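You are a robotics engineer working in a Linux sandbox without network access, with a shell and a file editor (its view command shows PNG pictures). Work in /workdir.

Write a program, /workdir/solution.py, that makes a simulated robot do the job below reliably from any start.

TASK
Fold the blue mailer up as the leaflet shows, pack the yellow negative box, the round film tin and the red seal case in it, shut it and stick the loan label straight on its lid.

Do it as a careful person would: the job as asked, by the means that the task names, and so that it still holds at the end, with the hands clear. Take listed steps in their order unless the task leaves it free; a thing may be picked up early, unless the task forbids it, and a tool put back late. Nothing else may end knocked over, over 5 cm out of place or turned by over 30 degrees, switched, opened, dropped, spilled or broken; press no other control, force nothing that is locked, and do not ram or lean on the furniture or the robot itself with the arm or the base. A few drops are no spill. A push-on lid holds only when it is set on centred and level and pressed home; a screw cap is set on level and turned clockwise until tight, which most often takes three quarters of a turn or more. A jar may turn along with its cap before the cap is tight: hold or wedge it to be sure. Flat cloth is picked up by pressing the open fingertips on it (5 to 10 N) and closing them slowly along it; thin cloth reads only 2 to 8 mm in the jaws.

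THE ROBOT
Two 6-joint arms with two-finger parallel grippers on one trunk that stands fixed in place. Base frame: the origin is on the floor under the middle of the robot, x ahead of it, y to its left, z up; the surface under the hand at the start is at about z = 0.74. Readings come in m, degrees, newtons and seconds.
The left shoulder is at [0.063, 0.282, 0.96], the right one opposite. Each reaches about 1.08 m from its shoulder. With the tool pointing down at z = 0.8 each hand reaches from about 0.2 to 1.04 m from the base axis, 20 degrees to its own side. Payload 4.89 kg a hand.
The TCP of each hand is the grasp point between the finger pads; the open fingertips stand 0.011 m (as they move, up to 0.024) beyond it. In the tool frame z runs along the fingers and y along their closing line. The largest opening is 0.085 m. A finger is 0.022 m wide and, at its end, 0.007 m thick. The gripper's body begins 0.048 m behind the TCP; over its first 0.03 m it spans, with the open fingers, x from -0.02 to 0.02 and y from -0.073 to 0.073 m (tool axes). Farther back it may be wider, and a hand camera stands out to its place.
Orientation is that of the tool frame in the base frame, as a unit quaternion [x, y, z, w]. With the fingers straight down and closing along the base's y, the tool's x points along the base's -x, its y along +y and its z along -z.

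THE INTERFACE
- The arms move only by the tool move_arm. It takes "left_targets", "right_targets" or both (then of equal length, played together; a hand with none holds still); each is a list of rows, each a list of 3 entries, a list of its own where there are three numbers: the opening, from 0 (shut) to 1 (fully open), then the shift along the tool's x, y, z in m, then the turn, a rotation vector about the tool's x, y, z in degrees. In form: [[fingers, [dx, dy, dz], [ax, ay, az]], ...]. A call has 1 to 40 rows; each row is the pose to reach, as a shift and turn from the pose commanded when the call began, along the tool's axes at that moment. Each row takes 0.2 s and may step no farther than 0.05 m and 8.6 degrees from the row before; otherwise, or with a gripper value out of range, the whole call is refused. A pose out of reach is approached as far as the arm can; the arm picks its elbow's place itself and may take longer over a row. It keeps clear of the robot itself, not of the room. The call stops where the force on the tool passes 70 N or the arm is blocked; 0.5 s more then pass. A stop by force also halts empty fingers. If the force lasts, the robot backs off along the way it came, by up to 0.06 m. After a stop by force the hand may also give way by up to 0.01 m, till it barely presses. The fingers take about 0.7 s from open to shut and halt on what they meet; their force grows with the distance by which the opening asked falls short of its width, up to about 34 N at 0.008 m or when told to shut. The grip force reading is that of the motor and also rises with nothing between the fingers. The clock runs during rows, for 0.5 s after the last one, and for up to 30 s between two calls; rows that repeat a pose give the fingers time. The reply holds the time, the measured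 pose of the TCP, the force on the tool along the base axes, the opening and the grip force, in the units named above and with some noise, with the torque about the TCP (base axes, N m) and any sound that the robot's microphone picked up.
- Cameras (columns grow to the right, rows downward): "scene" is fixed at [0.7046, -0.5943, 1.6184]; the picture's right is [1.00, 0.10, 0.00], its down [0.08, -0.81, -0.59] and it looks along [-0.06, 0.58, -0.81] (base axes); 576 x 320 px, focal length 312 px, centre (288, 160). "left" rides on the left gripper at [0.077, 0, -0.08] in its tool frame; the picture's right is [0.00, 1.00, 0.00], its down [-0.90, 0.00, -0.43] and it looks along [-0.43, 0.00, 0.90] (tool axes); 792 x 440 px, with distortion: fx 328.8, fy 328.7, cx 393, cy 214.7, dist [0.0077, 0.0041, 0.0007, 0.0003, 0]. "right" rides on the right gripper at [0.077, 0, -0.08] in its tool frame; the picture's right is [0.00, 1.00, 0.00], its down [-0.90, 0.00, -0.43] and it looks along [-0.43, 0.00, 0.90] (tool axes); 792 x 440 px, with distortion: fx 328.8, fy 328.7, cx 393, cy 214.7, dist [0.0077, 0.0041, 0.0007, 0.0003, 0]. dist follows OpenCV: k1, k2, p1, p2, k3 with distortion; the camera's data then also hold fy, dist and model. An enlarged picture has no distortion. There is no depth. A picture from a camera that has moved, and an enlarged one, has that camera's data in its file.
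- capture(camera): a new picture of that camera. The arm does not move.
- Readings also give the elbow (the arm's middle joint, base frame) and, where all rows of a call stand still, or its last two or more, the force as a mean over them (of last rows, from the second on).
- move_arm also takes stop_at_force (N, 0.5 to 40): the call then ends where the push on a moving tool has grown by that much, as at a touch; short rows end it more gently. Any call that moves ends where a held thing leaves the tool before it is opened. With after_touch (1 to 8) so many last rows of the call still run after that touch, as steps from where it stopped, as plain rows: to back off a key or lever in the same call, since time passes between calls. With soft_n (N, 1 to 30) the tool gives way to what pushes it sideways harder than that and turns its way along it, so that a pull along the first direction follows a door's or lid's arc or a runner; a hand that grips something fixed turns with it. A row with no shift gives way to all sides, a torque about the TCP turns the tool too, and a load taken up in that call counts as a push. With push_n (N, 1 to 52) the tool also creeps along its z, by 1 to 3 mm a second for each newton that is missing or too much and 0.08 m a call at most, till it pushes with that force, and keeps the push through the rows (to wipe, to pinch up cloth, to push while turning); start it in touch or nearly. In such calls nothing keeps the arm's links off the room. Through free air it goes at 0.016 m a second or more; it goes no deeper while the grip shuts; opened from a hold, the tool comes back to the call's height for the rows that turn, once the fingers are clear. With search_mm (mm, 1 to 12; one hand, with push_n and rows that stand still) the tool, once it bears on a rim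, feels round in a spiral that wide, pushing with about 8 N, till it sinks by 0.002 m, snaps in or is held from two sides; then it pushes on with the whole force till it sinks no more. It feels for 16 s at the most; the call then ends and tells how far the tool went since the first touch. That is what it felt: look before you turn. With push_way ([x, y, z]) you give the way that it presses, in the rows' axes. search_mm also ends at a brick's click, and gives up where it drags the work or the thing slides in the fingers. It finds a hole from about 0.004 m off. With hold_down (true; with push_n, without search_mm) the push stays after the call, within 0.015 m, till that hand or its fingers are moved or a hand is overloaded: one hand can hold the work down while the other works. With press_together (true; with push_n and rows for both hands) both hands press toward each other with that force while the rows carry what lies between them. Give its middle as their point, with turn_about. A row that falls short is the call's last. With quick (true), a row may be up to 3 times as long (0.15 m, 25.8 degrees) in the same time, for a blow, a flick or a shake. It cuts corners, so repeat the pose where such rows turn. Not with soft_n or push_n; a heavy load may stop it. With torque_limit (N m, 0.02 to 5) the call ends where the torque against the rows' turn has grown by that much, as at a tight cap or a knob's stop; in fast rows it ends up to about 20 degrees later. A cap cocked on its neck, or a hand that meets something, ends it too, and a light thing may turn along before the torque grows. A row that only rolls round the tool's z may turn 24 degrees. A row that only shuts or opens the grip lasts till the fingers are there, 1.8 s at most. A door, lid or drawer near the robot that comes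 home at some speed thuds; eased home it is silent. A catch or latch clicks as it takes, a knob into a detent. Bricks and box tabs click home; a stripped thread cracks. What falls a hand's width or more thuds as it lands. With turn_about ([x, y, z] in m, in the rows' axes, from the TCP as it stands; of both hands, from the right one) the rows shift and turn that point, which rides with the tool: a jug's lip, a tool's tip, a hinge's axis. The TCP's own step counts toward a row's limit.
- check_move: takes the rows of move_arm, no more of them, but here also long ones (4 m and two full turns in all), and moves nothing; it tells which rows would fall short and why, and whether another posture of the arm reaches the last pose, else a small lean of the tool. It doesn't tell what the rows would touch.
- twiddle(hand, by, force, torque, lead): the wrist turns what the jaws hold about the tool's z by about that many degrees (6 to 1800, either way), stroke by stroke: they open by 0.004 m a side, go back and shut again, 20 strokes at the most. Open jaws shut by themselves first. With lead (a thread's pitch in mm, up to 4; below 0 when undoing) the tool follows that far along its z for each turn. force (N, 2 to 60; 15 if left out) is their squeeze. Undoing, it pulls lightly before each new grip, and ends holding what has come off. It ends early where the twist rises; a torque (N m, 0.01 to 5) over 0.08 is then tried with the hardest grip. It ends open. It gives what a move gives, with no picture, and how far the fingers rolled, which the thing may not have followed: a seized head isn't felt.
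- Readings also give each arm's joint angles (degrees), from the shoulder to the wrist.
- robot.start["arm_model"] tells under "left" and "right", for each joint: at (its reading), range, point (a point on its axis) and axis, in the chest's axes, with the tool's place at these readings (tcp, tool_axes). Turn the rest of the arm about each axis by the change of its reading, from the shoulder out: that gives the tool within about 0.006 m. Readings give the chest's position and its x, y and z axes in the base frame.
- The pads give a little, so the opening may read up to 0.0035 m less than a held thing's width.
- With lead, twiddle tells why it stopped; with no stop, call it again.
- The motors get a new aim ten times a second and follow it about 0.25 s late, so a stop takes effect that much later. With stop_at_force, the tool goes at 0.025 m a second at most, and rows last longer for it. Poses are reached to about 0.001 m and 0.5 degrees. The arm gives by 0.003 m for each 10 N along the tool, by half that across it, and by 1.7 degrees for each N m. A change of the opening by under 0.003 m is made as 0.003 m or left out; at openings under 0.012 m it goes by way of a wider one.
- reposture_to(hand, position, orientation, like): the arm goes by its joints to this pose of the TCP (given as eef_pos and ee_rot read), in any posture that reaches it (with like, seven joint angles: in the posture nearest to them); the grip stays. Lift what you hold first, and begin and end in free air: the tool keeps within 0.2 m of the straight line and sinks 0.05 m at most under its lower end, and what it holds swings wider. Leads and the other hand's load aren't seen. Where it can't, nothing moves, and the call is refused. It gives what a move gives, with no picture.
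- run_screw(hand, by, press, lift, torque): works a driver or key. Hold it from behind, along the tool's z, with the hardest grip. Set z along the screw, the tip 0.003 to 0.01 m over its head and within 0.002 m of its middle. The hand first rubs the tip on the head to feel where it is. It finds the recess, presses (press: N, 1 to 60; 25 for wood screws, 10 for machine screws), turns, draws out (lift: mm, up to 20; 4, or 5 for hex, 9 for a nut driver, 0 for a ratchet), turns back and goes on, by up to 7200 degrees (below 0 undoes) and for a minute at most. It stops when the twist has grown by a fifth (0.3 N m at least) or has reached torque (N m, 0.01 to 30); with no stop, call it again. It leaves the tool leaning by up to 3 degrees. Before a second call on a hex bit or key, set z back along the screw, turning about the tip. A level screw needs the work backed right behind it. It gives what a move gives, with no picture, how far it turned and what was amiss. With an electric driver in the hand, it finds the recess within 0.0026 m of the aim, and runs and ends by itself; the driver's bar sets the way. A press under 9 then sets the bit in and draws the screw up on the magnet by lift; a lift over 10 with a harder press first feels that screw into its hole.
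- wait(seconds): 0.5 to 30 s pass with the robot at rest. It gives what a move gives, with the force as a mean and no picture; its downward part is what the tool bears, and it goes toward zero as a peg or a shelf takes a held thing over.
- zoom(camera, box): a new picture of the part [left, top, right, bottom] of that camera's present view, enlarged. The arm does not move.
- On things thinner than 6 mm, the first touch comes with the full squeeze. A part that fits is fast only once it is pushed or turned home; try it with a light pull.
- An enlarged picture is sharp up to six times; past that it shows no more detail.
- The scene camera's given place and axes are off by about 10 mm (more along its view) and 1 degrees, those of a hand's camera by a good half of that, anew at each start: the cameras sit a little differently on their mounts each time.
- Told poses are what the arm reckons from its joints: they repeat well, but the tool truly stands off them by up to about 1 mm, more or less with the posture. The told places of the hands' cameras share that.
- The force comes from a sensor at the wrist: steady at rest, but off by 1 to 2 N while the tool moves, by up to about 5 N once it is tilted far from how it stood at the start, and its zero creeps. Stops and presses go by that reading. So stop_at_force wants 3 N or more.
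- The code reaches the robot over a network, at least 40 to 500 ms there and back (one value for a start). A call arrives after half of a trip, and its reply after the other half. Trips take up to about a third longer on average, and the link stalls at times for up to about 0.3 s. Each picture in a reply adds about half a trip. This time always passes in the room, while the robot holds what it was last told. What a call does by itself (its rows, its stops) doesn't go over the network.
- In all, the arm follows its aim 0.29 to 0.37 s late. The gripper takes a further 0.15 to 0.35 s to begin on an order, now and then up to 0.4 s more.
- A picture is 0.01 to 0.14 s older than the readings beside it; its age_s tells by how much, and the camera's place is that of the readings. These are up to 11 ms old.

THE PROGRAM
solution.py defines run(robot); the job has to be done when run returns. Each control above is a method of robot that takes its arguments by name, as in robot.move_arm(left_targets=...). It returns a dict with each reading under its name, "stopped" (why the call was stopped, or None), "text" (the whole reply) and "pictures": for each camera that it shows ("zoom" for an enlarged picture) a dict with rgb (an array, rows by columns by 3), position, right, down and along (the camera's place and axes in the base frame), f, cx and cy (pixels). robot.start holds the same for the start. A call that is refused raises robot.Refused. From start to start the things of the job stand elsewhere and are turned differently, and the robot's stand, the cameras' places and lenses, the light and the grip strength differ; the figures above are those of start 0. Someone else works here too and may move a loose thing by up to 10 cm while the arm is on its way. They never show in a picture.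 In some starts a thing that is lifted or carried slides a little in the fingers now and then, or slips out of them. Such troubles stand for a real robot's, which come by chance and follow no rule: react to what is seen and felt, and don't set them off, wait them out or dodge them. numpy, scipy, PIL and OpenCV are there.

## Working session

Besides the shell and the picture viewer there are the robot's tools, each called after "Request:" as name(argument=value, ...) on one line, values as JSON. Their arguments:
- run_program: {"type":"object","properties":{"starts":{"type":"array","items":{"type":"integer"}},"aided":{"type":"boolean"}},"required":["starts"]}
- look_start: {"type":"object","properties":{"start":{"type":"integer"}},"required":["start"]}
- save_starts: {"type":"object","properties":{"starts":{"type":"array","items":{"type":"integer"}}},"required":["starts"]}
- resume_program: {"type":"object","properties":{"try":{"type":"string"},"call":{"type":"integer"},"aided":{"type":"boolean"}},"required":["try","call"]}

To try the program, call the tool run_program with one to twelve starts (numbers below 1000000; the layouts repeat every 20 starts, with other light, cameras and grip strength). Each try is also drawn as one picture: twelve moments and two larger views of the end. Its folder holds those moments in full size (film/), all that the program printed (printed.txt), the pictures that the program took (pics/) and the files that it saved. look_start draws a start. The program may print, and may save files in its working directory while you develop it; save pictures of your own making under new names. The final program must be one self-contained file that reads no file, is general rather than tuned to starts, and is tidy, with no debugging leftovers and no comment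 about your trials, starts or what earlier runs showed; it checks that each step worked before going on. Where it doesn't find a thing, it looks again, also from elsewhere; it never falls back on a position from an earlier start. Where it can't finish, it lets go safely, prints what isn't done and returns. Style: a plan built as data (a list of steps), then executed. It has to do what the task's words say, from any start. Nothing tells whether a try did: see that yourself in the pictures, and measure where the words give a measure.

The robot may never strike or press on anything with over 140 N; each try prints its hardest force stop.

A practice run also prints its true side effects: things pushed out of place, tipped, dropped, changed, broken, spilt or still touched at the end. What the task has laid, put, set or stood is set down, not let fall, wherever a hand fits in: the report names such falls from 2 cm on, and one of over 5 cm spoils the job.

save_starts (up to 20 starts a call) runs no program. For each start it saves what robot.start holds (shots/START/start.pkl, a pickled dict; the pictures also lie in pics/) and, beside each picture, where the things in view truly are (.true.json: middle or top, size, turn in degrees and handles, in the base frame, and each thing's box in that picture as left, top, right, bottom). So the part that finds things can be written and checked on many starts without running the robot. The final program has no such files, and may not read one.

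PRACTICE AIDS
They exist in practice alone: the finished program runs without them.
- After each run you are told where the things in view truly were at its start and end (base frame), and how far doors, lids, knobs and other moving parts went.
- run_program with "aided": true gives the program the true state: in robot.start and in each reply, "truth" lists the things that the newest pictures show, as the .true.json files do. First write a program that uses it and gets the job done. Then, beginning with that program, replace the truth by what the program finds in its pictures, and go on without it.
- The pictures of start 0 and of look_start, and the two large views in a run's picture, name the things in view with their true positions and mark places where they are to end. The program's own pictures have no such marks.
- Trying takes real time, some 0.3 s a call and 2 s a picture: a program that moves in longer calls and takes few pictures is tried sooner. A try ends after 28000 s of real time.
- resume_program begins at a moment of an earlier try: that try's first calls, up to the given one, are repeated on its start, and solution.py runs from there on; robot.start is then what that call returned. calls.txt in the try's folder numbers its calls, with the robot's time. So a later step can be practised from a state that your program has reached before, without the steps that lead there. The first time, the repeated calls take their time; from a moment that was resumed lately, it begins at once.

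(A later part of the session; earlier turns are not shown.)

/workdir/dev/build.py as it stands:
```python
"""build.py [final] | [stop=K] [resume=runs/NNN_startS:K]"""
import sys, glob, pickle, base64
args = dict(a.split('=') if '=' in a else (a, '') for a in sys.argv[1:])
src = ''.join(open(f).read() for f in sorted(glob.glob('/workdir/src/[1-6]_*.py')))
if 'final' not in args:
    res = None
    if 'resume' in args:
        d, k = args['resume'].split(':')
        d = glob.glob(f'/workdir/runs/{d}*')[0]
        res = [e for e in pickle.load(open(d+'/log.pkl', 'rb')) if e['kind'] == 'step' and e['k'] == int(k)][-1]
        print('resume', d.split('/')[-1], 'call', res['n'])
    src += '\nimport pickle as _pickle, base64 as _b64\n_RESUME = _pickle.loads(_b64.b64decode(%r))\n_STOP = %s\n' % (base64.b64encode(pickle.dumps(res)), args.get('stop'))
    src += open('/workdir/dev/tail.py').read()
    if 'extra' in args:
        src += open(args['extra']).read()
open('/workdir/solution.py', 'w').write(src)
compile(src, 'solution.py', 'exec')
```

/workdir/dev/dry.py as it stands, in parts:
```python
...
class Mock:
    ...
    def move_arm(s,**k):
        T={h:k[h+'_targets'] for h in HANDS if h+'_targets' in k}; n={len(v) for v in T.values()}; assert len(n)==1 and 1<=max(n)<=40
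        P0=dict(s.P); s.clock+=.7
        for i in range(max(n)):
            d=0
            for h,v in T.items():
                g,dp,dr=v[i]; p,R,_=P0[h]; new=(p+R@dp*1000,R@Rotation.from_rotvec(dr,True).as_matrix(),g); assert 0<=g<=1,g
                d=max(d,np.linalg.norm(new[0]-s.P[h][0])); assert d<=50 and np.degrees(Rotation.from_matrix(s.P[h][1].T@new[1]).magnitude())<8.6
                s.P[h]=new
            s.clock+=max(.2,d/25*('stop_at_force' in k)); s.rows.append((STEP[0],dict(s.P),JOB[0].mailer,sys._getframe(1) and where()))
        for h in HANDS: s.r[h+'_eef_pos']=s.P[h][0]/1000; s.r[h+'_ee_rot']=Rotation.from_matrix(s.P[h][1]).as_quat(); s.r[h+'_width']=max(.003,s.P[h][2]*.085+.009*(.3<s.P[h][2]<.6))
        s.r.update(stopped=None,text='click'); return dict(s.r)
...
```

```bash
cd /workdir && sed -n 1,300p src/5_steps.py
```

```text
# ------------------------------------------------------------------------------------------------ folding the walls

BESIDE = tip_at((-40, -210, 160), DOWN)
GENTLE = 35
SQUARE = {'front': 86, 'back': 86}
EAR_IN = 72
UPRIGHT = 84


def pry(work, pose, out, edge, highest, level=None):
    """Lifts a flat panel's edge by the friction of one pad, and so far that it stays up a little.

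    `pose` has that pad on the table at the edge, and `out` points away from the edge. `edge(angle, preload)` is the
    edge's way. The table's height is felt beside the edge, or on the panel at the pose `level`.
    """
    near = shifted(pose, 8 * out)
    probe = level or near
    work.glide([shifted(probe, 40 * UP), shifted(probe, 6 * UP)], step=25)
    pose = shifted(pose, (work.feel(-12 * UP).p[2] - probe.p[2] + .5 - .25 * work.job.tries) * UP)
    work.go([shifted(level, 15 * UP), shifted(near, 15 * UP), shifted(near, 6 * UP)] if level else shifted(near, 3 * UP), step=25)
    free = work.rig.force(work.hand)
    lift = [shifted(pose, edge(angle, 8 + .7 * work.job.tries)) for angle in (0, 0, 0, 2, 4, *range(6, highest + 1, 3))]
    work.go([shifted(pose, 8 * out)] * 2 + lift, step=3, settle=1)
    caught = np.linalg.norm(work.rig.force(work.hand) - free) > 2.5
    work.glide([shifted(pose, edge(highest) + 16 * out), shifted(pose, edge(highest)[2] * UP + 8 * out)], step=15)
    if not caught:
        raise Hitch('the edge has slipped off the finger')


def nearer_side(job):
    return 'L' if job.mailer.frame()(vec(300, 0, 0))[1] > 20 else 'R'


def raise_lid(work):
    """Stands the flap up, pinches it and swings the lid and the back wall up by it."""
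    y, out, R = -40, vec(1, 0, 0), lean(0, 4, 270)
    bends = {name: work.bend(name) for name in ('back', 'lid', 'flap')}

    def edge(angle, preload=0):
        return spot('flap', (300 - 1.33 * preload, y, 0), {'flap': angle})[0] - vec(300, y, 0)

    def pinching(back, g=0., lid=0):
        R = lean(180, max(0, back - 60) * .55, 270)
        return tip_at(spot('lid', (244, y, BOARD / 2), {'back': back, 'lid': lid})[0] - 26 * R[:, 2], R, g)
    if sum(bends.values()) < 40:
        pose = pad_at((300, y, 0), R, 1., out)
        if bends['flap'] < 10:
            pry(work, pose, out, edge, 39)
        else:
            work.glide(shifted(pose, 8 * out + 90 * UP))
        work.glide(shifted(pose, 8 * out + 3 * UP), step=15)
        work.go([shifted(pose, edge(angle) - vec(3 * (angle < 70), 0, 10 + .4 * max(0, angle - 45)))
                 for angle in (12, 18, 24, 30, 37, 45, 55, 65, 75, 82, 90)], step=6)
        work.go([shifted(pinching(0, g), (BOARD / 2 - FULL_OPENING / 2 * g) * out) for g in (.8, .6, .4, .2)], step=5)
        start = 0
    else:
        start, around = bends['back'], pinching(bends['back'], 1., bends['lid'])
        work.glide([shifted(around, 80 * UP), around], step=20)
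    work.go(pinching(start), step=5, settle=4)
    if work.rig.width(work.hand) < 1.5:
        raise Hitch('the flap is not between the fingers')
    work.go([pinching(back) for back in (10, 20, 35, 50, 65, 80, 95, 105, 115) if back > start], step=12, settle=1, carrying=True)
    work.go([pinching(back) for back in (100, 85, 70, 55)], step=20)
    work.go(pinching(55, .7), settle=3)
    work.glide([shifted(pinching(55, .7), 50 * UP), tip_at((215, y, 230), lean(0, 0, 225))])


def fold_back(job):
    """Card springs back, so the wall is pressed far past upright."""
    work = Work(job, nearer_side(job))
    work.hold(against((-40, 0, BOARD), lean(140, 39, 90)))
    if work.bend('back') < 35:
        raise_lid(work)
    else:
        work.glide([tip_at((130, -240, 270), DOWN), tip_at((240, -200, 250), DOWN)])
    work.glide([tip_at((240, -50, 230), DOWN), tip_at((235, -50, 150), DOWN)])
    work.go([pushing('back', 61.5 + r, -55, lean(0, by), {'back': angle}) for angle, r, by in (
        (55, 185, 5), (75, 175, 15), (90, 160, 25), (97, 120, 30), (102, 80, 30), (105, 52, 30), (115, 50, 30), (130, 48, 30),
        (140, 48, 25), (150, 50, 25), (160, 52, 25), (168, 52, 25))], step=10, settle=1, limit=GENTLE)
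    work.dwell(7 + 4 * job.tries)
    work.go([pushing('back', 110, -40, lean(0, 30), {'back': angle}) for angle in (140, 120, 100)]
            + [tip_at((130, -100, 80), lean(0, 15))], step=12)
    work.glide([tip_at((150, -230, 130), DOWN), tip_at((20, -240, 200), DOWN)])
    work.release()


def fold_front(job):
    work = Work(job)
    y, out, R = -68, vec(-1, 0, 0), lean(180, 4, 270)

    def edge(angle, preload=0):
        return spot('front', (-124.3 + 1.2 * preload, y, 0), {'front': angle})[0] - vec(-124.3, y, 0)

    def pressing(angle, y=-75, by=25):
        return pushing('front', -113, y, lean(215, by, 200), {'front': angle})
    work.hold(against((27, -10, BOARD), lean(108, 30, 165)))
    work.go(BESIDE)
    if work.bend('front') < 20:
        work.go(tip_at((-70, -110, 130), R, 1.))
        pry(work, pad_at((-124.3, y, 0), R, 1., out), out, edge, 63, pad_at((-68, -94, BOARD), R, 1., out))
    under = against((-124.3, y, 0), DOWN, out)
    work.glide([shifted(work.frame.local(work.rig.aim[work.hand]), vec(-10, 0, 30)), shifted(under, 10 * out + 100 * UP),
                shifted(under, 10 * out + 6 * UP)], step=25)
    work.go([shifted(under, edge(angle) - 4 * out - 10 * UP) for angle in (18, 24, 30, 37, 45, 55, 65)], step=6)
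    work.go([pressing(80, y, 10), pressing(100, y, 20)] + [pressing(angle) for angle in (120, 135, 148, 158, 167)],
            step=8, settle=1, limit=GENTLE)
    work.dwell(5 + 4 * job.tries)
    work.go([pressing(angle) for angle in (150, 130, 110, 90, 70)], step=12)
    work.glide([tip_at((-110, -120, 100), DOWN), BESIDE])
    work.release()


def fold_ears(side, job):
    work = Work(job, side)

    def front_ear(angle):
        return pushing('Rfront ear', -80, -150, DOWN, {**SQUARE, 'Rfront ear': angle})
    work.hold(ON_FLOOR)
    work.go(BESIDE)
    if work.bend('front ear') < EAR_IN:
        work.glide([shifted(front_ear(-50), 70 * UP), front_ear(-50)], step=25)
        work.go([front_ear(angle) for angle in (-15, 15, 45, 70, 90, 110, 130, 145, 160, 175)], step=10, settle=1, limit=GENTLE)
        work.dwell(3 * job.tries)
        work.go([front_ear(angle) for angle in (150, 120, 90, 60)] + [shifted(front_ear(60), 70 * UP)], step=15)
    if work.bend('back ear') < EAR_IN:
        under_wing = lean(282, 44)
        sweep = [pushing('Rback ear', 86, -150, lean(*tilt), {**SQUARE, 'Rback ear': angle}) for angle, *tilt in (
            (0, 282, 44), (25, 282, 44), (50, 255, 35, 190), (70, 225, 26, 205), (90, 215, 24, 200), (110, 208, 25, 195),
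            (130, 200, 26, 190), (145, 195, 28, 190), (160, 195, 30, 190), (175, 195, 30, 190))]
        work.glide([tip_at(point, under_wing) for point in ((40, -200, 130), (120, -166, 110), (120, -163, 75))], step=25)
        work.go([tip_at((120, -150, 26), under_wing)] + sweep, step=10, settle=1, limit=GENTLE)
        work.dwell(3 * job.tries)
        work.go([sweep[7], sweep[5], sweep[3], shifted(sweep[3], vec(-20, -40, 70))], step=15)
    work.glide(BESIDE)
    work.release()


def square_walls(job):
    """The side walls only fit between front and back walls that stand, and don't lean in; the ears' folding tips them out.

    They are pushed in till their ears meet the floor, which straightens the lid too, and are then eased back from inside.
    """
    work = Work(job, nearer_side(job))
    slanted = lean(180, 25)

    def front(angle):
        return pushing('front', -115, -50, DOWN, {'front': angle})

    def back(angle, r, by):
        return pushing('back', 61.5 + r, -55, lean(0, by), {'back': angle})

    def inside(name, x, R):
        points = (spot(name, (x, -45, BOARD), {name: angle}) for angle in (108, 96, 87.5, 87.5, 87.5, 108))
        return [against(point, R, -normal) for point, normal in points]
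    work.hold(ON_FLOOR)
    work.go(BESIDE)
    if work.bend('front') < UPRIGHT + 1:
        work.glide([shifted(front(60), 70 * UP), front(60)], step=30)
        work.go([front(85), front(96 + 2 * job.tries)], step=6, settle=1, limit=12)
        work.go([front(60), shifted(front(60), 70 * UP), BESIDE], step=20)
    if work.bend('back') < UPRIGHT + 1 or work.bend('lid') < -6:
        work.glide([tip_at((40, -245, 220), DOWN), tip_at((230, -220, 220), DOWN), tip_at((235, -55, 200), DOWN), back(50, 185, 5)])
        work.go([back(60, 175, 10), back(72, 160, 20), back(82, 140, 25), back(88, 120, 25), back(97 + 2 * job.tries, 110, 25)],
                step=8, settle=1, limit=14)
        work.glide([back(70, 110, 25), tip_at((170, -240, 150), DOWN), tip_at((20, -245, 180), DOWN), BESIDE], step=30)
    work.glide(tip_at((0, -45, 100), slanted))
    work.go(inside('back', 115, slanted) + inside('front', -115, DOWN), step=12)
    work.glide([tip_at((-35, -45, 110), DOWN), BESIDE])
    work.release()


ROLLING = lean(180, 35)


def stand_side(work):
    """Stands the outer wall up and bends the inner one in; it ends with the open fingers astride them."""
    out, rest = vec(0, -1, 0), vec(0, -240, 0)

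    def edge(inner, preload=0, outer=0):
        return spot('Rinner', rest - preload * out, {'Router': outer, 'Rtop': inner / 2, 'Rinner': inner / 2})[0] - rest

    def rolling(outer, inner, g, x, by):
        point, normal = spot('Rinner', (x, -220, 0), {'Router': outer, 'Rtop': .3 * inner, 'Rinner': .7 * inner})
        return one_against(point, lean(180, by), normal, g, -out)
    work.go(BESIDE._replace(g=1.))
    if work.bend('top') + work.bend('inner') > 90:
        path = [pad_at(spot('Router', (15, -163, -2), {'Router': angle})[0], ROLLING, 1., out)
                for angle in np.linspace(work.bend('outer') - 15, 90, 5)]
        work.glide([shifted(path[0], 70 * UP), path[0]], step=25)
        work.go(path + [rolling(90, 120, .7, 15, 35)], step=8, settle=1, limit=GENTLE)
        return
    if work.bend('outer') + work.bend('top') + work.bend('inner') < 14:
        pry(work, pad_at(rest, lean(270, 4), 1., out), out, edge, 66)
        work.go(shifted(pad_at(rest, lean(270, 4), 1., out), 8 * out + 85 * UP))
    under = tip_at(rest + 10 * out, DOWN)
    work.glide([shifted(under, 3 * out + 90 * UP), shifted(under, 3 * out + 90 * UP), shifted(under, 3 * out + 6 * UP)], step=20)
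    work.go([shifted(under, edge(inner, 0, outer) - 20 * UP)
             for outer, inner in ((0, 26), (0, 30), (2, 42), (6, 52), (12, 55), (20, 55), (30, 55))]
            + [rolling(*stage) for stage in ((45, 55, 0, 4, 8), (60, 55, 0, 9, 16), (75, 55, .35, 14, 26), (90, 55, .7, 15, 35),
                                             (90, 80, .7, 15, 35), (90, 100, .7, 15, 35), (90, 120, .7, 15, 35))], step=8, settle=1)


def roll_side(side, job):
    """Rolls the inner wall over the ears, pinches it so that its tabs stand over the floor's slots, and presses them in.

    The pinch is kept light at first, since the fingers' friction takes up a part of the push.
    """
    work, rig = Work(job, side), job.rig

    def astride(g, z):
        return tip_at((15, -111 + FULL_OPENING / 2 * max(g, .14), z), ROLLING, g)
    work.hold(ON_FLOOR)
    stand_side(work)
    work.release()
    for g, z in ((.55, 44), (.45, 36), (.35, 31), (.25, 28)):
        work.go(astride(g, z), step=5, settle=2)
    rig.clicked = False
    work.go(astride(.04, 27), settle=5)
    width, firm = rig.width(work.hand), max(rig.grip(work.hand), 10)
    for again, squeeze in enumerate((20, 45, 13)):
        if again or firm > 24:
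            rig.fingers(work.hand, .45)
            rig.fingers(work.hand, max(0., width - (width - 3.4) * squeeze / firm) / FULL_OPENING)
        if rig.width(work.hand) < 12.5:
            for depth, settle in ((-3, 3), (-8, 5), (-11, 5))[:2 + (again + job.tries > 0)]:
                if not rig.clicked:
                    work.go(astride(rig.aim[work.hand].g, depth), step=3, settle=settle)
            rig.go({work.hand: rig.measured(work.hand)})
        if rig.clicked:
            job.finished.add(side + 'tabs')
            break
    rig.fingers(work.hand, 1.)
    work.glide([shifted(astride(.04, 27), 90 * UP, 1.), BESIDE._replace(g=1.)], step=25)


# ----------------------------------------------------------------------------------------------------------- packing

# `spot` is where a thing is set down; from there it is slid along to `end`, where the hand has no room.
Item = namedtuple('Item', 'name look packed_look width height spot end')
ITEMS = (Item('yellow negative box', YELLOW_BOX, YELLOW_BOX, 48, 17, (1.5, -30), -66),
         Item('round film tin', TIN, PACKED_TIN, 56, 17, (23, 30), 63),
         Item('red seal case', RED_CASE, RED_CASE, 46, 16, (-8, 2), None))
GRIP = lean(180, 20)
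CARRY = 88
SQUEEZE = 3.6  # the fingers' full force would crush the carton
HAND_ROOM = 34  # how far from the mailer's middle the hand fits in


def packed(job, item):
    """Where the thing lies in the mailer, as (x, y, yaw) in the mailer's frame, or None."""
    frame, top = job.mailer.frame(), BOARD + item.height
    views = [view.through(*(frame(np.c_[rectangle(118, 202), [z] * 4]) for z in (top, RIM))) for view in job.views]
    found = locate(views, item.packed_look, frame(top * UP), 90, least=.5)
    return found and vec(*frame.local(found.origin)[:2], 0 if item.look is TIN else wrap(found.yaw - frame.yaw, 180))


def gripping(item, x, y, z):
    """The pose in which the fingers hold the thing as it rests at that point."""
    return against((x, y, z + 2.5), GRIP, g=item.width / FULL_OPENING)


def holds(rig, item):
    return -.62 * SQUEEZE < rig.width('left') - item.width < 4


def find(job, item):
    """The frame on the thing's top, and its look there. After a slip it may lie in the mailer or beside it."""
    lying, frame = packed(job, item), job.mailer.frame()
    if lying is not None:
        top = frame(vec(*lying[:2], BOARD + item.height))
        return Frame(*top[:2], frame.yaw + lying[2], top[2]), item.packed_look

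    def outside(views, around, radius):
        found = locate(views, item.look, around, radius)
        return found if found and (abs(frame.local(found.origin)[:2]) > (70, 115)).any() else None
    job.thing = job.search('left', outside, TABLE + 5 + item.height, job.tray)
    if job.tries:
        make_room(job, [PACK_ROOM])
    return job.thing, item.look


def pick(job, item):
    """Takes the thing across its width and lifts it; gives the pose to which it was lifted."""
    rig, wide = job.rig, (item.width + 16) / FULL_OPENING
    found, look = find(job, item)
    bearing = job.tray.yaw if look is TIN else found.yaw
    for _ in range(3):
        place = Frame(*found.origin[:2], wrap(bearing + 50, 180) - 50, found.origin[2] - item.height)
        grip = place(gripping(item, 0, 0, 0))._replace(g=wide)
        rig.glide({'left': shifted(grip, CARRY * UP)})
        found, before = locate([job.view('left', holding=True)], look, found.origin, 130 if look is item.look else 20), found
        if not found:
            raise Hitch(f'the {item.name} is out of sight')
        if np.linalg.norm(found.origin - before.origin) < 6:
            break
        bearing = bearing if item.look is TIN else found.yaw
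    rig.go({'left': shifted(grip, 28 * UP)}, step=20)
    level = rig.feel('left', -46 * UP, step=3).p[2] - place(against((0, 0, 0), GRIP, g=wide)).p[2]
    if level > 8:
        raise Hitch(f'something is in the way beside the {item.name}')
```

```bash
cd /workdir && sed -n 301,600p src/5_steps.py
```

```text
    rig.go({'left': shifted(grip, level * UP)}, settle=1)
    rig.fingers('left', (item.width - SQUEEZE) / FULL_OPENING)
    if not holds(rig, item):
        raise Hitch(f'the {item.name} is not gripped right')
    job.thing = None
    rig.rise('left', CARRY, step=15, carrying=True)
    return rig.aim['left']


def set_down(rig, item, drop):
    """Lowers what the left hand holds till it rests, about `drop` further down; gives how much higher than that it was."""
    start = rig.aim['left'].p[2]
    rig.go({'left': shifted(rig.aim['left'], -min(15, drop) * UP)}, step=10, carrying=True)
    return rig.feel('left', -(drop - 5) * UP, step=4, force=4.5, carrying=True).p[2] - (start - drop)


def let_go(rig, item):
    rig.go({'left': shifted(rig.aim['left'], .5 * UP, (item.width + 7) / FULL_OPENING)}, settle=3)
    rig.rise('left', CARRY, step=15)


def draw_in(job, item, x, y):
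    """Draws a thing that has slipped into an end of the mailer toward the middle, under the shut fingers."""
    work = Work(job, 'L' if y > 0 else 'R')
    top = against((min(x, 8), -min(abs(y), 72), BOARD + item.height), lean(180, 12, 270))
    work.hold(ON_RIM, 25, (-30, 60, 80))
    work.glide([shifted(top, vec(-45, 0, 130)), shifted(top, 30 * UP)], step=25)
    top = shifted(work.feel(-40 * UP), -2 * UP)
    end = shifted(top, vec(0, abs(y) - 15, 0))
    work.go([top, end], step=6, settle=1, limit=15)
    work.glide([shifted(end, vec(-25, 0, 80)), shifted(end, vec(-45, -100, 140))], step=25)
    work.release()


def pack(item, job):
    rig, lying = job.rig, packed(job, item)
    if lying is not None and abs(lying[1]) > HAND_ROOM:
        return draw_in(job, item, *lying[:2])
    lifted, frame = pick(job, item), job.mailer.frame()
    over = frame(gripping(item, *item.spot, BOARD + CARRY))._replace(g=lifted.g)
    aside = shifted(over, frame.R @ vec(-20, 250 - item.spot[1], 0))
    try:
        rig.glide({'left': [aside, over]}, carrying=True)
        job.mailer, _ = track([job.view('right')], job.mailer, {})
        if np.linalg.norm(job.mailer.frame().origin - frame.origin) > 10:
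            raise Hitch('the mailer has been moved')
        if set_down(rig, item, CARRY) > 8 + 12 * (job.tries > 1):
            raise Hitch(f'the {item.name} does not reach the floor')
    except Hitch:
        if holds(rig, item):
            rig.go({'left': [over, aside, lifted]}, step=20)
            set_down(rig, item, CARRY)
            let_go(rig, item)
        raise
    let_go(rig, item)
    job.finished.add(item.name)
    rig.glide({'left': shifted(aside, 60 * UP)})


def slide(item, job):
    """Pushes the thing to its end of the mailer with the shut fingers."""
    work = Work(job, 'L')
    x, y, _ = packed(job, item)
    way = np.sign(item.end)

    def behind(middle, z):
        return against((x + 3 * (item.look is not TIN), way * (item.width / 2 + 10) - middle, z), GRIP)
    start, end = y - 6 * way, item.end
    work.glide([tip_at((-20, -200, 160), GRIP), behind(start, 100)])
    work.go(behind(start, 30), step=20)
    work.go(behind(start, 7), step=5, limit=8)
    work.go([behind(end, 7), behind(end, 7), behind(end - 5 * way, 7)], step=6)
    work.glide([behind(end - 5 * way, 100), tip_at((-20, -200, 160), GRIP)], step=25)


# ---------------------------------------------------------------------------------------------------------- shutting

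def fold_wing(side, job):
    """The lid's own crease is the weaker one, so the helper holds the lid by its flap and bears down on it."""
    work = Work(job, side)
    bends = {name: work.bend(name) for name in ('back', 'lid', 'flap')}
    R = lean(180, np.clip(sum(bends.values()) - 90, 0, 35), 90) @ turn_y(-20)
    pinch = tip_at(spot('flap', (276, 35, BOARD / 2), bends)[0], R)

    def off(distance):
        return shifted(pinch, -distance * R[:, 2], .6)

    def wing(angle, toward):
        return pushing('Rwing', 195, -139, lean(toward, 30), {**bends, 'Rwing': angle})
    work.glide(tip_at((0, -235, 200), DOWN), [shifted(off(80), vec(0, 80, 0)), off(70)])
    job.confirm(work.hand)
    work.glide(helper=off(0), step=20)
    work.go(helper=pinch, settle=4)
    if work.rig.width(work.helper) < 1.5:
        raise Hitch('the flap is not between the fingers')
    work.rig.bear(work.helper, 20)
    work.glide([shifted(wing(-25, 300), vec(0, -50, 0)), wing(-25, 300)], step=25)
    work.go([wing(*stage) for stage in ((0, 300), (15, 300), (30, 300), (45, 295), (60, 285), (75, 270), (90, 250), (105, 230),
                                        (120, 215), (135, 205), (150, 195), (165, 190), (178, 190))], step=10, settle=1, limit=20)
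    work.dwell(2 * job.tries)
    work.glide([wing(150, 195), wing(120, 215), wing(90, 250), wing(65, 270), tip_at((0, -235, 200), DOWN)], step=20)
    work.go(helper=pinch)
    work.go(helper=off(0), settle=3)
    work.glide(helper=[off(70), shifted(off(80), vec(0, 100, 0))], step=25)


def fold_flap(job):
    """Presses down on the flap's edge till its crease gives, and then on its face."""
    work = Work(job, nearer_side(job))
    back, lid, flap = (work.bend(name) for name in ('back', 'lid', 'flap'))

    def edge(angle):
        return against(spot('flap', (300, 30, BOARD / 2), {'back': back, 'lid': lid, 'flap': angle})[0] + 1.5 * UP, DOWN)
    work.hold(ON_RIM, 30, (-30, 60, 80))
    work.glide([shifted(edge(flap), vec(-40, -100, 40)), shifted(edge(flap), 20 * UP), shifted(edge(flap), 5 * UP)], step=25)
    sweep = [edge(angle) for angle in np.linspace(flap, 80, 7)[1:]] + [
        pushing('flap', 244 + reach, 30, lean(200, by), {'back': back, 'lid': lid + more, 'flap': angle})
        for more, angle, reach, by in ((0, 92, 45, 5), (7, 102, 35, 10), (17, 110, 30, 15), (32, 114, 28, 20), (42, 116, 28, 24))]
    work.go(sweep, step=7, settle=1, limit=20)
    work.dwell(2 + 3 * job.tries)
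    work.go(sweep[-2:3:-1], step=15)
    work.glide([shifted(sweep[4], 50 * UP), shifted(sweep[4], vec(-40, -120, 60))], step=25)
    work.release()


def shut_lid(job):
    """With one finger on the flap and one on the lid, steers the flap in behind the front wall; then presses the lid home."""
    work = Work(job, nearer_side(job))
    start = work.bend('lid')

    def steering(lid, flap, reach, opening=37):
        bends = {'back': 89, 'lid': lid, 'flap': flap}
        point, (fold, normal) = spot('flap', (244 + reach, 0, 0), bends)[0], spot('lid', (244, 0, 0), bends)
        by = max(-10, lid - 91 + math.degrees(math.asin(min(1, (fold - point) @ normal / opening))))
        return pad_at(point, lean(180, by, 270), opening / FULL_OPENING, vec(-1, 0, 0))

    def pressing(lid, by, opening):
        return pad_at(spot('lid', (212, 0, 0), {'back': 89, 'lid': lid})[0], lean(180, by, 270), opening / FULL_OPENING, vec(1, 0, 0))
    work.hold(ON_RIM, 25, (-30, 60, 80))
    if start < 65:
        first = steering(start, work.bend('flap') - 4, 32)
        work.glide([shifted(first, vec(0, -100, 50)), shifted(first, 20 * UP), first], step=25)
        work.go([steering(max(lid, start), *rest) for lid, *rest in (
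            (0, 95, 31), (5, 108, 30), (18, 110, 30), (30, 110, 30), (45, 110, 30), (58, 112, 29), (66, 112, 28), (72, 112, 26))],
            step=8, settle=1, limit=20)
        work.go([pressing(73, 22, 45), pressing(75, 10, 55)], step=5, settle=1, limit=20)
    else:
        work.glide(shifted(pressing(start, 0, 60), 40 * UP))
    work.go([pressing(80, 0, 60), pressing(86, -5, 60), pressing(95 + job.tries, -5, 60)], step=5, settle=2, limit=20)
    work.rig.rise(work.hand, 80)
    work.release()


# --------------------------------------------------------------------------------------------------------- labelling

LABEL_SPOT = vec(2, -18, RIM)
CORNER = vec(-28, -52, 0)
BOND = -15.3  # from here on the label sticks to its backing


def holding_label(skew, offset, by, g=0.):
    """The fingers at the label's corner, `by` off the vertical; `skew` swings the hand about the pads' normal."""
    R = lean(180, by, 270)
    return tip_at(CORNER + vec(*offset) - 11 * sin(abs(skew)) * R[:, 2], R @ turn_y(skew), g)


def peel(job):
    """Takes the label by a corner and rolls it up off its backing, which takes far less force than pulling.

    Gives `holding_label` with the skew that was used.
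    """
    rig = job.rig
    job.feeder = job.search('right', locate_label, FEEDER_TOP, job.feeder)
    rig.glide({'right': looking(job.feeder.origin, 200, 250, 12)})
    label = locate_label([job.view('right')], job.feeder.origin, 30)
    if not label or np.linalg.norm(label.origin - job.feeder.origin) > 8:
        raise Hitch('the label has been moved')
    lid = Frame(*job.mailer.frame()(LABEL_SPOT)[:2], job.mailer['yaw'], TABLE + RIM)
    stages = ((label, (-50, 0, 80), 40), (label, (-46, 0, 3), 55), (label, (10, 0, 20), 10), (label, (10, 0, 90), 55),
              (lid, (25, 28, 85), 58), (lid, (-10, 0, 10), 58), (lid, (-50, 0, 20), 55))
    skew = next((skew for skew in (0, 25, -15, 35, -25, 45)
                 if rig.reaches('right', [frame(holding_label(skew, *stage)) for frame, *stage in stages])), None)
    if skew is None:
        raise Hitch('the label is out of reach')
    holding = partial(holding_label, skew)
    rig.glide({'right': [label(holding(*stage, .35)) for stage in (((-50, 0, 80), 40), ((-44, 0, 35), 55))]})
    rig.go({'right': [label(holding((x, 0, 3), 55, .35)) for x in (-42, 0)]}, step=5, limit=8)
    pinch, *arc = (label(holding((BOND - CORNER[0] - r * cos(angle), 0, r * sin(angle)), 90 - angle))
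                   for angle, r in ((35, 12.5), (60, 12.5), (80, 12.5), (80, 24)))
    rig.go({'right': pinch}, settle=5)
    rig.play({'right': arc}, step=3)
    rig.play({'right': [label(holding((10, 0, 45), 40)), label(holding((10, 0, 90), 55))]}, step=8, settle=1)
    return holding


def label_on_lid(job, views):
    """How far the label lies off its place on the lid, as (x, y, yaw) in the mailer's frame, or None."""
    frame = job.mailer.frame()
    found = locate(views, LABEL, frame(LABEL_SPOT), 60)
    return found and vec(*(frame.local(found.origin) - LABEL_SPOT)[:2], wrap(found.yaw - frame.yaw, 180))


def line_up(job, holding):
    """Lowers the label onto its place, by sight; it slides on the lid till it is pressed. Gives the hand's frame."""
    rig = job.rig
    aside = rig.aim['right']

    def sighting():
        view = job.view('left')
        job.mailer, _ = track([view], job.mailer, {})
        return job.mailer.frame(), label_on_lid(job, [view])
    for _ in range(3):
        poses = job.mailer.frame()([looking(LABEL_SPOT, *how) for how in ((390, 90, 15), (350, 90, 25), (330, 90, 35))])
        rig.glide({'right': aside, 'left': next((pose for pose in poses if rig.reaches('left', [pose])), poses[-1])}, step=20)
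        frame, _ = sighting()
        carrier = Frame(*frame(LABEL_SPOT)[:2], frame.yaw, TABLE + RIM)
        rig.glide({'right': carrier(holding((25, 28, 85), 58))}, step=20)
        mailer, fit = track([job.view('left')], job.mailer, {})
        if fit > GOOD_FIT and np.linalg.norm(mailer.place - job.mailer.place) < 8:
            break
    rig.glide({'right': [carrier(holding(offset, 58)) for offset in ((10, 12, 45), (0, 0, 26), (0, 0, 16))]}, step=6)
    worst = np.inf
    for _ in range(3):
        frame, error = sighting()
        if error is None or not 1 < np.linalg.norm(error / (7, 7, 1.5)) < .9 * worst:
            break
        worst = np.linalg.norm(error / (7, 7, 1.5))
        origin = frame(LABEL_SPOT) + turn_z(-error[2]) @ (carrier.origin - frame(LABEL_SPOT + vec(*error[:2], 0)))
        carrier = Frame(*origin[:2], carrier.yaw - error[2], TABLE + RIM)
        rig.glide({'right': [carrier(holding(z * UP, 58)) for z in (24, 24, 16)]}, step=3)
    rig.glide({'right': carrier(holding(11 * UP, 55))}, step=3)
    return carrier


def tack(job):
    """The left hand presses the label on at two points, and stays on the second."""
    rig = job.rig
    for x, y, stay in ((13, 35, False), (23, -5, True)):
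        pose = job.mailer.frame()(against(LABEL_SPOT + vec(x, y, 0), lean(65, 27, 65)))
        rig.glide({'left': [shifted(pose, 35 * UP), shifted(pose, 8 * UP)]}, step=25)
        rig.feel('left', -18 * UP, force=8)
        if stay:
            rig.bear('left', 10)
        else:
            rig.rise('left', 25)


def lay_label(job):
    """Takes the label to the lid, or back to the feeder where that fails, and slips the fingers off it."""
    rig = job.rig
    holding = peel(job)
    carrier, aside = job.feeder, rig.aim['right']
    try:
        carrier = line_up(job, holding)
        tack(job)
    finally:
        if carrier is job.feeder:
            rig.play({'right': [shifted(rig.aim['right'], 50 * UP), aside, carrier(holding(10 * UP, 55))]}, step=12)
        rig.play({'right': carrier(holding(11 * UP, 55, .14))}, settle=3)
        rig.play({'right': [carrier(holding(offset, 55, .14)) for offset in ((-8, 0, 12), (-26, 0, 14), (-50, 0, 20))]}, step=5)
    rig.rise('left', 80)
    rig.glide({'right': carrier(holding((-50, -110, 130), 30))})


def press_label(job):
    """Dabs the label down from its middle outward; strokes would drag the mailer along."""
    work = Work(job)
    error = label_on_lid(job, job.views)
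    label = Frame(*(LABEL_SPOT[:2] + error[:2]), error[2], RIM)
    spots = [(x * (-1) ** row, 13 * row) for row in (0, 1, 2, 3, 4, -1, -2, -3, -4) for x in np.linspace(35, -35, 5)]
    middle = label(tip_at((0, 0, 0), DOWN))
    work.glide([shifted(middle, 70 * UP), shifted(middle, 8 * UP)], step=25)
    level = work.feel(-16 * UP).p[2] - middle.p[2]
    work.go([label(tip_at((*at, level + z), DOWN)) for at in spots for z in (7, 3, -1, -4, -4, 7)], step=18)
    work.rig.rise(work.hand, 80, step=25)
    job.finished.add('pressed')
```

```bash
cd /workdir && sed -i 's/s.P\[h\]\[2\]\*.085+.009\*(.3<s.P\[h\]\[2\]<.6)/s.P[h][2]*.085+.0036*(.3<s.P[h][2]<.65)/' dev/dry.py && python3 dev/build.py && (timeout 250 python3 dev/dry.py 10 2>&1 | tail -20); nproc
```

```text
10 time 894 1:[623.   6.  -6.] 3:[633.  60.   8.] 6:[609.  40.   0.]
   1 pry:982 r spare 20; 1 pry:989 r spare 20; 1 fold_back:1040 r spare 19
2
```

Request:
run_program(starts=[350,346,349,353])

```text
start 350: the program ran to its end; ended at 980 s after 379 calls; force stops 0; side effects: none; picture: runs/057_start350/film.png
truly, at the start (base frame, m): blue mailer middle [0.623, 0.006, 0.741], turned -96.0 degrees; yellow negative box middle [0.664, 0.367, 0.753], turned 175.0 degrees; blue mailer inside top [0.627, 0.006, 0.743], turned -96.0 degrees; round film tin middle [0.671, 0.448, 0.753], turned 175.0 degrees; red seal case middle [0.678, 0.529, 0.753], turned 175.0 degrees; loan label middle [0.73, -0.295, 0.815], turned -63.0 degrees; pine loan tray middle [0.671, 0.447, 0.745], turned 175.0 degrees; blue mailer right outer wall middle [0.609, -0.133, 0.741], turned to 0.0 degrees (shut 90.0, open 0.0); blue mailer right front ear middle [0.519, -0.116, 0.741], turned to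 -0.0 degrees (shut 90.0, open 0.0); blue mailer right wall top middle [0.606, -0.168, 0.741], turned to 0.0 degrees (shut 90.0, open 0.0); blue mailer right inner wall middle [0.602, -0.202, 0.741], turned to 0.0 degrees (shut 90.0, open 0.0); blue mailer right back ear middle [0.701, -0.134, 0.741], turned to 0.0 degrees (shut 90.0, open 0.0); blue mailer front wall middle [0.53, 0.015, 0.741], turned to 0.0 degrees (shut 90.0, open 0.0); blue mailer left inner wall middle [0.643, 0.215, 0.741], turned to 0.0 degrees (shut 90.0, open 0.0); blue mailer back wall middle [0.715, -0.002, 0.741], turned to 0.0 degrees (shut 90.0, open 0.0); blue mailer left wall top middle [0.639, 0.181, 0.741], turned to 0.0 degrees (shut 90.0, open 0.0)
truly, at the end (base frame, m): loan label middle [0.621, 0.021, 0.804], turned -89.0 degrees; blue mailer right wall top middle [0.622, -0.068, 0.805], turned to 79.6 degrees (shut 90.0, open 0.0); blue mailer left wall top middle [0.614, 0.143, 0.805], turned to 81.1 degrees (shut 90.0, open 0.0); blue mailer right lid wing middle [0.622, -0.059, 0.779], turned to 91.4 degrees (shut 90.0, open 0.0); blue mailer left lid wing middle [0.615, 0.134, 0.779], turned to 90.6 degrees (shut 90.0, open 0.0); blue mailer right outer wall middle [0.622, -0.071, 0.773], turned to 89.7 degrees (shut 90.0, open 0.0); blue mailer right inner wall middle [0.622, -0.064, 0.775], turned to 99.7 degrees (shut 90.0, open 0.0); blue mailer left outer wall middle [0.614, 0.146, 0.773], turned to 89.6 degrees (shut 90.0, open 0.0); blue mailer left inner wall middle [0.614, 0.139, 0.775], turned to 98.2 degrees (shut 90.0, open 0.0); blue mailer lid middle [0.619, 0.037, 0.802], turned to 91.5 degrees (shut 90.0, open 0.0); blue mailer front wall middle [0.556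, 0.035, 0.773], turned to 89.4 degrees (shut 90.0, open 0.0); blue mailer tuck flap middle [0.559, 0.035, 0.772], turned to 88.1 degrees (shut 90.0, open 0.0); blue mailer back wall middle [0.679, 0.04, 0.773], turned to 90.7 degrees (shut 90.0, open 0.0); label feeder middle [0.763, -0.278, 0.777], turned -62.0 degrees; pine loan tray middle [0.671, 0.447, 0.745], turned 175.0 degrees
truly, parts that move: blue mailer right outer wall turns from 90 (shut) to 0 (open) degrees: 0 at the start, 0 to 90.5 on the way, 89.7 at the end; blue mailer right front ear turns from 90 (shut) to 0 (open) degrees: -0 at the start, -64.3 to 172 on the way, 89.6 at the end; blue mailer right wall top turns from 90 (shut) to 0 (open) degrees: 0 at the start, -0.7 to 80.8 on the way, 79.6 at the end; blue mailer right inner wall turns from 90 (shut) to 0 (open) degrees: 0 at the start, 0 to 140.9 on the way, 99.7 at the end; blue mailer right back ear turns from 90 (shut) to 0 (open) degrees: 0 at the start, -60.2 to 170.1 on the way, 89.6 at the end; blue mailer front wall turns from 90 (shut) to 0 (open) degrees: 0 at the start, 0 to 157.5 on the way, 89.4 at the end; blue mailer left inner wall turns from 90 (shut) to 0 (open) degrees: 0 at the start, 0 to 139.6 on the way, 98.2 at the end; blue mailer back wall turns from 90 (shut) to 0 (open) degrees: 0 at the start, 0 to 155.4 on the way, 90.7 at the end
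All done.

start 346: the program ran to its end; ended at 945 s after 377 calls; force stops 0; side effects: none; picture: runs/057_start346/film.png
truly, at the start (base frame, m): blue mailer middle [0.654, -0.052, 0.741], turned -94.0 degrees; yellow negative box middle [0.72, 0.295, 0.753], turned -90.0 degrees; blue mailer inside top [0.658, -0.052, 0.743], turned -94.0 degrees; round film tin middle [0.639, 0.295, 0.753], turned -90.0 degrees; red seal case middle [0.558, 0.295, 0.753], turned -90.0 degrees; loan label middle [0.679, -0.428, 0.815], turned -93.0 degrees; pine loan tray middle [0.64, 0.295, 0.745], turned -90.0 degrees; label feeder middle [0.716, -0.43, 0.777], turned -93.0 degrees; blue mailer right inner wall middle [0.64, -0.26, 0.741], turned to 0.0 degrees (shut 90.0, open 0.0); blue mailer right wall top middle [0.642, -0.226, 0.741], turned to 0.0 degrees (shut 90.0, open 0.0); blue mailer left inner wall middle [0.668, 0.157, 0.741], turned to 0.0 degrees (shut 90.0, open 0.0); blue mailer right outer wall middle [0.645, -0.191, 0.741], turned to 0.0 degrees (shut 90.0, open 0.0); blue mailer right back ear middle [0.737, -0.19, 0.741], turned to 0.0 degrees (shut 90.0, open 0.0); blue mailer left wall top middle [0.666, 0.123, 0.741], turned to 0.0 degrees (shut 90.0, open 0.0); blue mailer right front ear middle [0.554, -0.178, 0.741], turned to -0.0 degrees (shut 90.0, open 0.0); blue mailer right lid wing middle [0.831, -0.184, 0.741], turned to 0.0 degrees (shut 90.0, open 0.0)
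truly, at the end (base frame, m): loan label middle [0.595, -0.091, 0.804], turned -92.0 degrees; blue mailer left wall top middle [0.591, 0.036, 0.805], turned to 81.0 degrees (shut 90.0, open 0.0); blue mailer right wall top middle [0.592, -0.175, 0.805], turned to 85.5 degrees (shut 90.0, open 0.0); blue mailer left lid wing middle [0.592, 0.027, 0.779], turned to 90.2 degrees (shut 90.0, open 0.0); blue mailer right lid wing middle [0.593, -0.167, 0.779], turned to 90.4 degrees (shut 90.0, open 0.0); blue mailer left outer wall middle [0.591, 0.039, 0.773], turned to 89.6 degrees (shut 90.0, open 0.0); blue mailer left inner wall middle [0.591, 0.032, 0.775], turned to 98.2 degrees (shut 90.0, open 0.0); blue mailer right outer wall middle [0.592, -0.178, 0.773], turned to 89.6 degrees (shut 90.0, open 0.0); blue mailer right inner wall middle [0.592, -0.171, 0.774], turned to 93.9 degrees (shut 90.0, open 0.0); blue mailer lid middle [0.592, -0.07, 0.802], turned to 91.5 degrees (shut 90.0, open 0.0); blue mailer front wall middle [0.53, -0.07, 0.773], turned to 89.4 degrees (shut 90.0, open 0.0); blue mailer tuck flap middle [0.533, -0.07, 0.772], turned to 88.1 degrees (shut 90.0, open 0.0); blue mailer back wall middle [0.653, -0.069, 0.773], turned to 90.7 degrees (shut 90.0, open 0.0); label feeder middle [0.716, -0.43, 0.777], turned -92.0 degrees; pine loan tray middle [0.639, 0.295, 0.745], turned -90.0 degrees
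truly, parts that move: blue mailer right inner wall turns from 90 (shut) to 0 (open) degrees: 0 at the start, 0 to 140.7 on the way, 93.9 at the end; blue mailer right wall top turns from 90 (shut) to 0 (open) degrees: 0 at the start, -0.8 to 86.8 on the way, 85.5 at the end; blue mailer left inner wall turns from 90 (shut) to 0 (open) degrees: 0 at the start, 0 to 139.8 on the way, 98.2 at the end; blue mailer right outer wall turns from 90 (shut) to 0 (open) degrees: 0 at the start, 0 to 90.5 on the way, 89.6 at the end; blue mailer right back ear turns from 90 (shut) to 0 (open) degrees: 0 at the start, -60.1 to 171.3 on the way, 89.5 at the end; blue mailer left wall top turns from 90 (shut) to 0 (open) degrees: 0 at the start, -0.6 to 82.3 on the way, 81 at the end; blue mailer right front ear turns from 90 (shut) to 0 (open) degrees: -0 at the start, -62.4 to 172 on the way, 89.5 at the end; blue mailer right lid wing turns from 90 (shut) to 0 (open) degrees: 0 at the start, 0 to 172 on the way, 90.4 at the end
All done.

start 349: the program ran to its end; ended at 1059 s after 378 calls; force stops 0; side effects: none; picture: runs/057_start349/film.png
truly, at the start (base frame, m): blue mailer middle [0.568, -0.066, 0.741], turned -131.0 degrees; yellow negative box middle [0.547, 0.42, 0.753], turned -31.0 degrees; blue mailer inside top [0.571, -0.068, 0.743], turned -131.0 degrees; round film tin middle [0.505, 0.35, 0.753], turned -31.0 degrees; loan label middle [0.582, -0.382, 0.815], turned -94.0 degrees; label feeder middle [0.619, -0.385, 0.777], turned -94.0 degrees; blue mailer right lid wing middle [0.628, -0.278, 0.741], turned to 0.0 degrees (shut 90.0, open 0.0); blue mailer lid middle [0.707, -0.187, 0.741], turned to 0.0 degrees (shut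 90.0, open 0.0); blue mailer tuck flap middle [0.773, -0.245, 0.741], turned to -0.0 degrees (shut 90.0, open 0.0); small yellow t-shirt middle [0.799, 0.453, 0.783], its own corners (two of the hem, then the upper outer ends) [[0.736, 0.465, 0.747], [0.815, 0.477, 0.747], [0.822, 0.385, 0.766], [0.743, 0.51, 0.746]], the middle of its top edge [0.89, 0.399, 0.746], 15% lying open; blue mailer right back ear middle [0.55, -0.226, 0.741], turned to 0.0 degrees (shut 90.0, open 0.0); blue mailer back wall middle [0.638, -0.127, 0.741], turned to -0.0 degrees (shut 90.0, open 0.0); small linen hamper middle [0.795, 0.452, 0.785], turned -90.0 degrees; blue mailer left lid wing middle [0.787, -0.098, 0.741], turned to 0.0 degrees (shut 90.0, open 0.0); pine loan tray middle [0.506, 0.351, 0.745], turned -31.0 degrees; blue mailer right outer wall middle [0.476, -0.171, 0.741], turned to 0.0 degrees (shut 90.0, open 0.0)
truly, at the end (base frame, m): loan label middle [0.58, -0.013, 0.804], turned -90.0 degrees; blue mailer right wall top middle [0.58, -0.102, 0.805], turned to 83.3 degrees (shut 90.0, open 0.0); blue mailer left wall top middle [0.578, 0.108, 0.805], turned to 81.0 degrees (shut 90.0, open 0.0); blue mailer right lid wing middle [0.581, -0.093, 0.779], turned to 91.6 degrees (shut 90.0, open 0.0); blue mailer left lid wing middle [0.579, 0.1, 0.779], turned to 91.3 degrees (shut 90.0, open 0.0); blue mailer right outer wall middle [0.58, -0.105, 0.773], turned to 89.6 degrees (shut 90.0, open 0.0); blue mailer left outer wall middle [0.578, 0.112, 0.773], turned to 89.6 degrees (shut 90.0, open 0.0); blue mailer right inner wall middle [0.58, -0.098, 0.774], turned to 96.0 degrees (shut 90.0, open 0.0); blue mailer left inner wall middle [0.578, 0.104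, 0.775], turned to 98.2 degrees (shut 90.0, open 0.0); blue mailer lid middle [0.58, 0.003, 0.802], turned to 91.5 degrees (shut 90.0, open 0.0); blue mailer front wall middle [0.517, 0.002, 0.773], turned to 89.4 degrees (shut 90.0, open 0.0); blue mailer tuck flap middle [0.52, 0.003, 0.772], turned to 88.1 degrees (shut 90.0, open 0.0); blue mailer back wall middle [0.64, 0.004, 0.773], turned to 90.7 degrees (shut 90.0, open 0.0); label feeder middle [0.619, -0.385, 0.777], turned -94.0 degrees; pine loan tray middle [0.505, 0.351, 0.745], turned -31.0 degrees
truly, parts that move: blue mailer right lid wing turns from 90 (shut) to 0 (open) degrees: 0 at the start, 0 to 172 on the way, 91.6 at the end; blue mailer lid turns from 90 (shut) to 0 (open) degrees: 0 at the start, -42.7 to 91.5 on the way, 91.5 at the end; blue mailer tuck flap turns from 90 (shut) to 0 (open) degrees: -0 at the start, -0 to 110.4 on the way, 88.1 at the end; blue mailer right back ear turns from 90 (shut) to 0 (open) degrees: 0 at the start, -60.8 to 169.8 on the way, 89.6 at the end; blue mailer back wall turns from 90 (shut) to 0 (open) degrees: -0 at the start, -0 to 155.6 on the way, 90.7 at the end; blue mailer left lid wing turns from 90 (shut) to 0 (open) degrees: 0 at the start, 0 to 172 on the way, 91.3 at the end; blue mailer right outer wall turns from 90 (shut) to 0 (open) degrees: 0 at the start, 0 to 90.5 on the way, 89.6 at the end; blue mailer left front ear turns from 90 (shut) to 0 (open) degrees: -0 at the start, -67.6 to 172 on the way, 89.6 at the end
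All done.

start 353: the program ran to its end; ended at 1228 s after 433 calls; force stops 0; side effects: none; picture: runs/057_start353/film.png
truly, at the start (base frame, m): blue mailer middle [0.656, -0.049, 0.741], turned -110.0 degrees; yellow negative box middle [0.77, 0.345, 0.753], turned -90.0 degrees; blue mailer inside top [0.66, -0.05, 0.743], turned -110.0 degrees; round film tin middle [0.689, 0.345, 0.753], turned -90.0 degrees; red seal case middle [0.608, 0.345, 0.753], turned -90.0 degrees; loan label middle [0.704, -0.366, 0.815], turned -89.0 degrees; blue mailer right outer wall middle [0.609, -0.181, 0.741], turned to 0.0 degrees (shut 90.0, open 0.0); blue mailer right wall top middle [0.598, -0.214, 0.742], turned to 0.0 degrees (shut 90.0, open 0.0); blue mailer right inner wall middle [0.586, -0.246, 0.742], turned to 0.0 degrees (shut 90.0, open 0.0); blue mailer right back ear middle [0.698, -0.204, 0.741], turned to 0.0 degrees (shut 90.0, open 0.0); pine loan tray middle [0.69, 0.345, 0.745], turned -90.0 degrees; blue mailer right front ear middle [0.525, -0.143, 0.741], turned to 0.0 degrees (shut 90.0, open 0.0); blue mailer back wall middle [0.744, -0.08, 0.741], turned to 0.0 degrees (shut 90.0, open 0.0); label feeder middle [0.741, -0.365, 0.777], turned -89.0 degrees; blue mailer front wall middle [0.569, -0.018, 0.741], turned to 0.0 degrees (shut 90.0, open 0.0); blue mailer right lid wing middle [0.791, -0.224, 0.742], turned to 0.0 degrees (shut 90.0, open 0.0)
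truly, at the end (base frame, m): loan label middle [0.629, -0.039, 0.804], turned -89.0 degrees; blue mailer right wall top middle [0.631, -0.129, 0.805], turned to 79.4 degrees (shut 90.0, open 0.0); blue mailer left wall top middle [0.623, 0.081, 0.805], turned to 79.6 degrees (shut 90.0, open 0.0); blue mailer right lid wing middle [0.631, -0.12, 0.779], turned to 92.0 degrees (shut 90.0, open 0.0); blue mailer left lid wing middle [0.624, 0.072, 0.779], turned to 91.5 degrees (shut 90.0, open 0.0); blue mailer right outer wall middle [0.631, -0.132, 0.773], turned to 89.7 degrees (shut 90.0, open 0.0); blue mailer right inner wall middle [0.631, -0.125, 0.775], turned to 99.9 degrees (shut 90.0, open 0.0); blue mailer left outer wall middle [0.623, 0.084, 0.773], turned to 89.7 degrees (shut 90.0, open 0.0); blue mailer left inner wall middle [0.623, 0.077, 0.775], turned to 99.7 degrees (shut 90.0, open 0.0); blue mailer lid middle [0.628, -0.024, 0.802], turned to 91.5 degrees (shut 90.0, open 0.0); blue mailer front wall middle [0.565, -0.026, 0.773], turned to 89.4 degrees (shut 90.0, open 0.0); blue mailer tuck flap middle [0.569, -0.026, 0.772], turned to 88.1 degrees (shut 90.0, open 0.0); blue mailer back wall middle [0.688, -0.022, 0.773], turned to 90.7 degrees (shut 90.0, open 0.0); label feeder middle [0.741, -0.365, 0.777], turned -89.0 degrees; pine loan tray middle [0.688, 0.345, 0.745], turned -90.0 degrees
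truly, parts that move: blue mailer right outer wall turns from 90 (shut) to 0 (open) degrees: 0 at the start, 0 to 90.5 on the way, 89.7 at the end; blue mailer right wall top turns from 90 (shut) to 0 (open) degrees: 0 at the start, -0.5 to 80.7 on the way, 79.4 at the end; blue mailer right inner wall turns from 90 (shut) to 0 (open) degrees: 0 at the start, 0 to 140.2 on the way, 99.9 at the end; blue mailer right back ear turns from 90 (shut) to 0 (open) degrees: 0 at the start, -61.2 to 168.5 on the way, 89.6 at the end; blue mailer right front ear turns from 90 (shut) to 0 (open) degrees: 0 at the start, -64 to 172 on the way, 89.6 at the end; blue mailer back wall turns from 90 (shut) to 0 (open) degrees: 0 at the start, 0 to 155.7 on the way, 90.7 at the end; blue mailer front wall turns from 90 (shut) to 0 (open) degrees: 0 at the start, 0 to 157.2 on the way, 89.4 at the end; blue mailer right lid wing turns from 90 (shut) to 0 (open) degrees: 0 at the start, 0 to 172 on the way, 92 at the end
Hitch in "fold the back wall up": the edge has slipped off the finger
Hitch in "pack the round film tin": the round film tin is not gripped right
Hitch in "pack the red seal case": the red seal case does not reach the floor
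All done.
```

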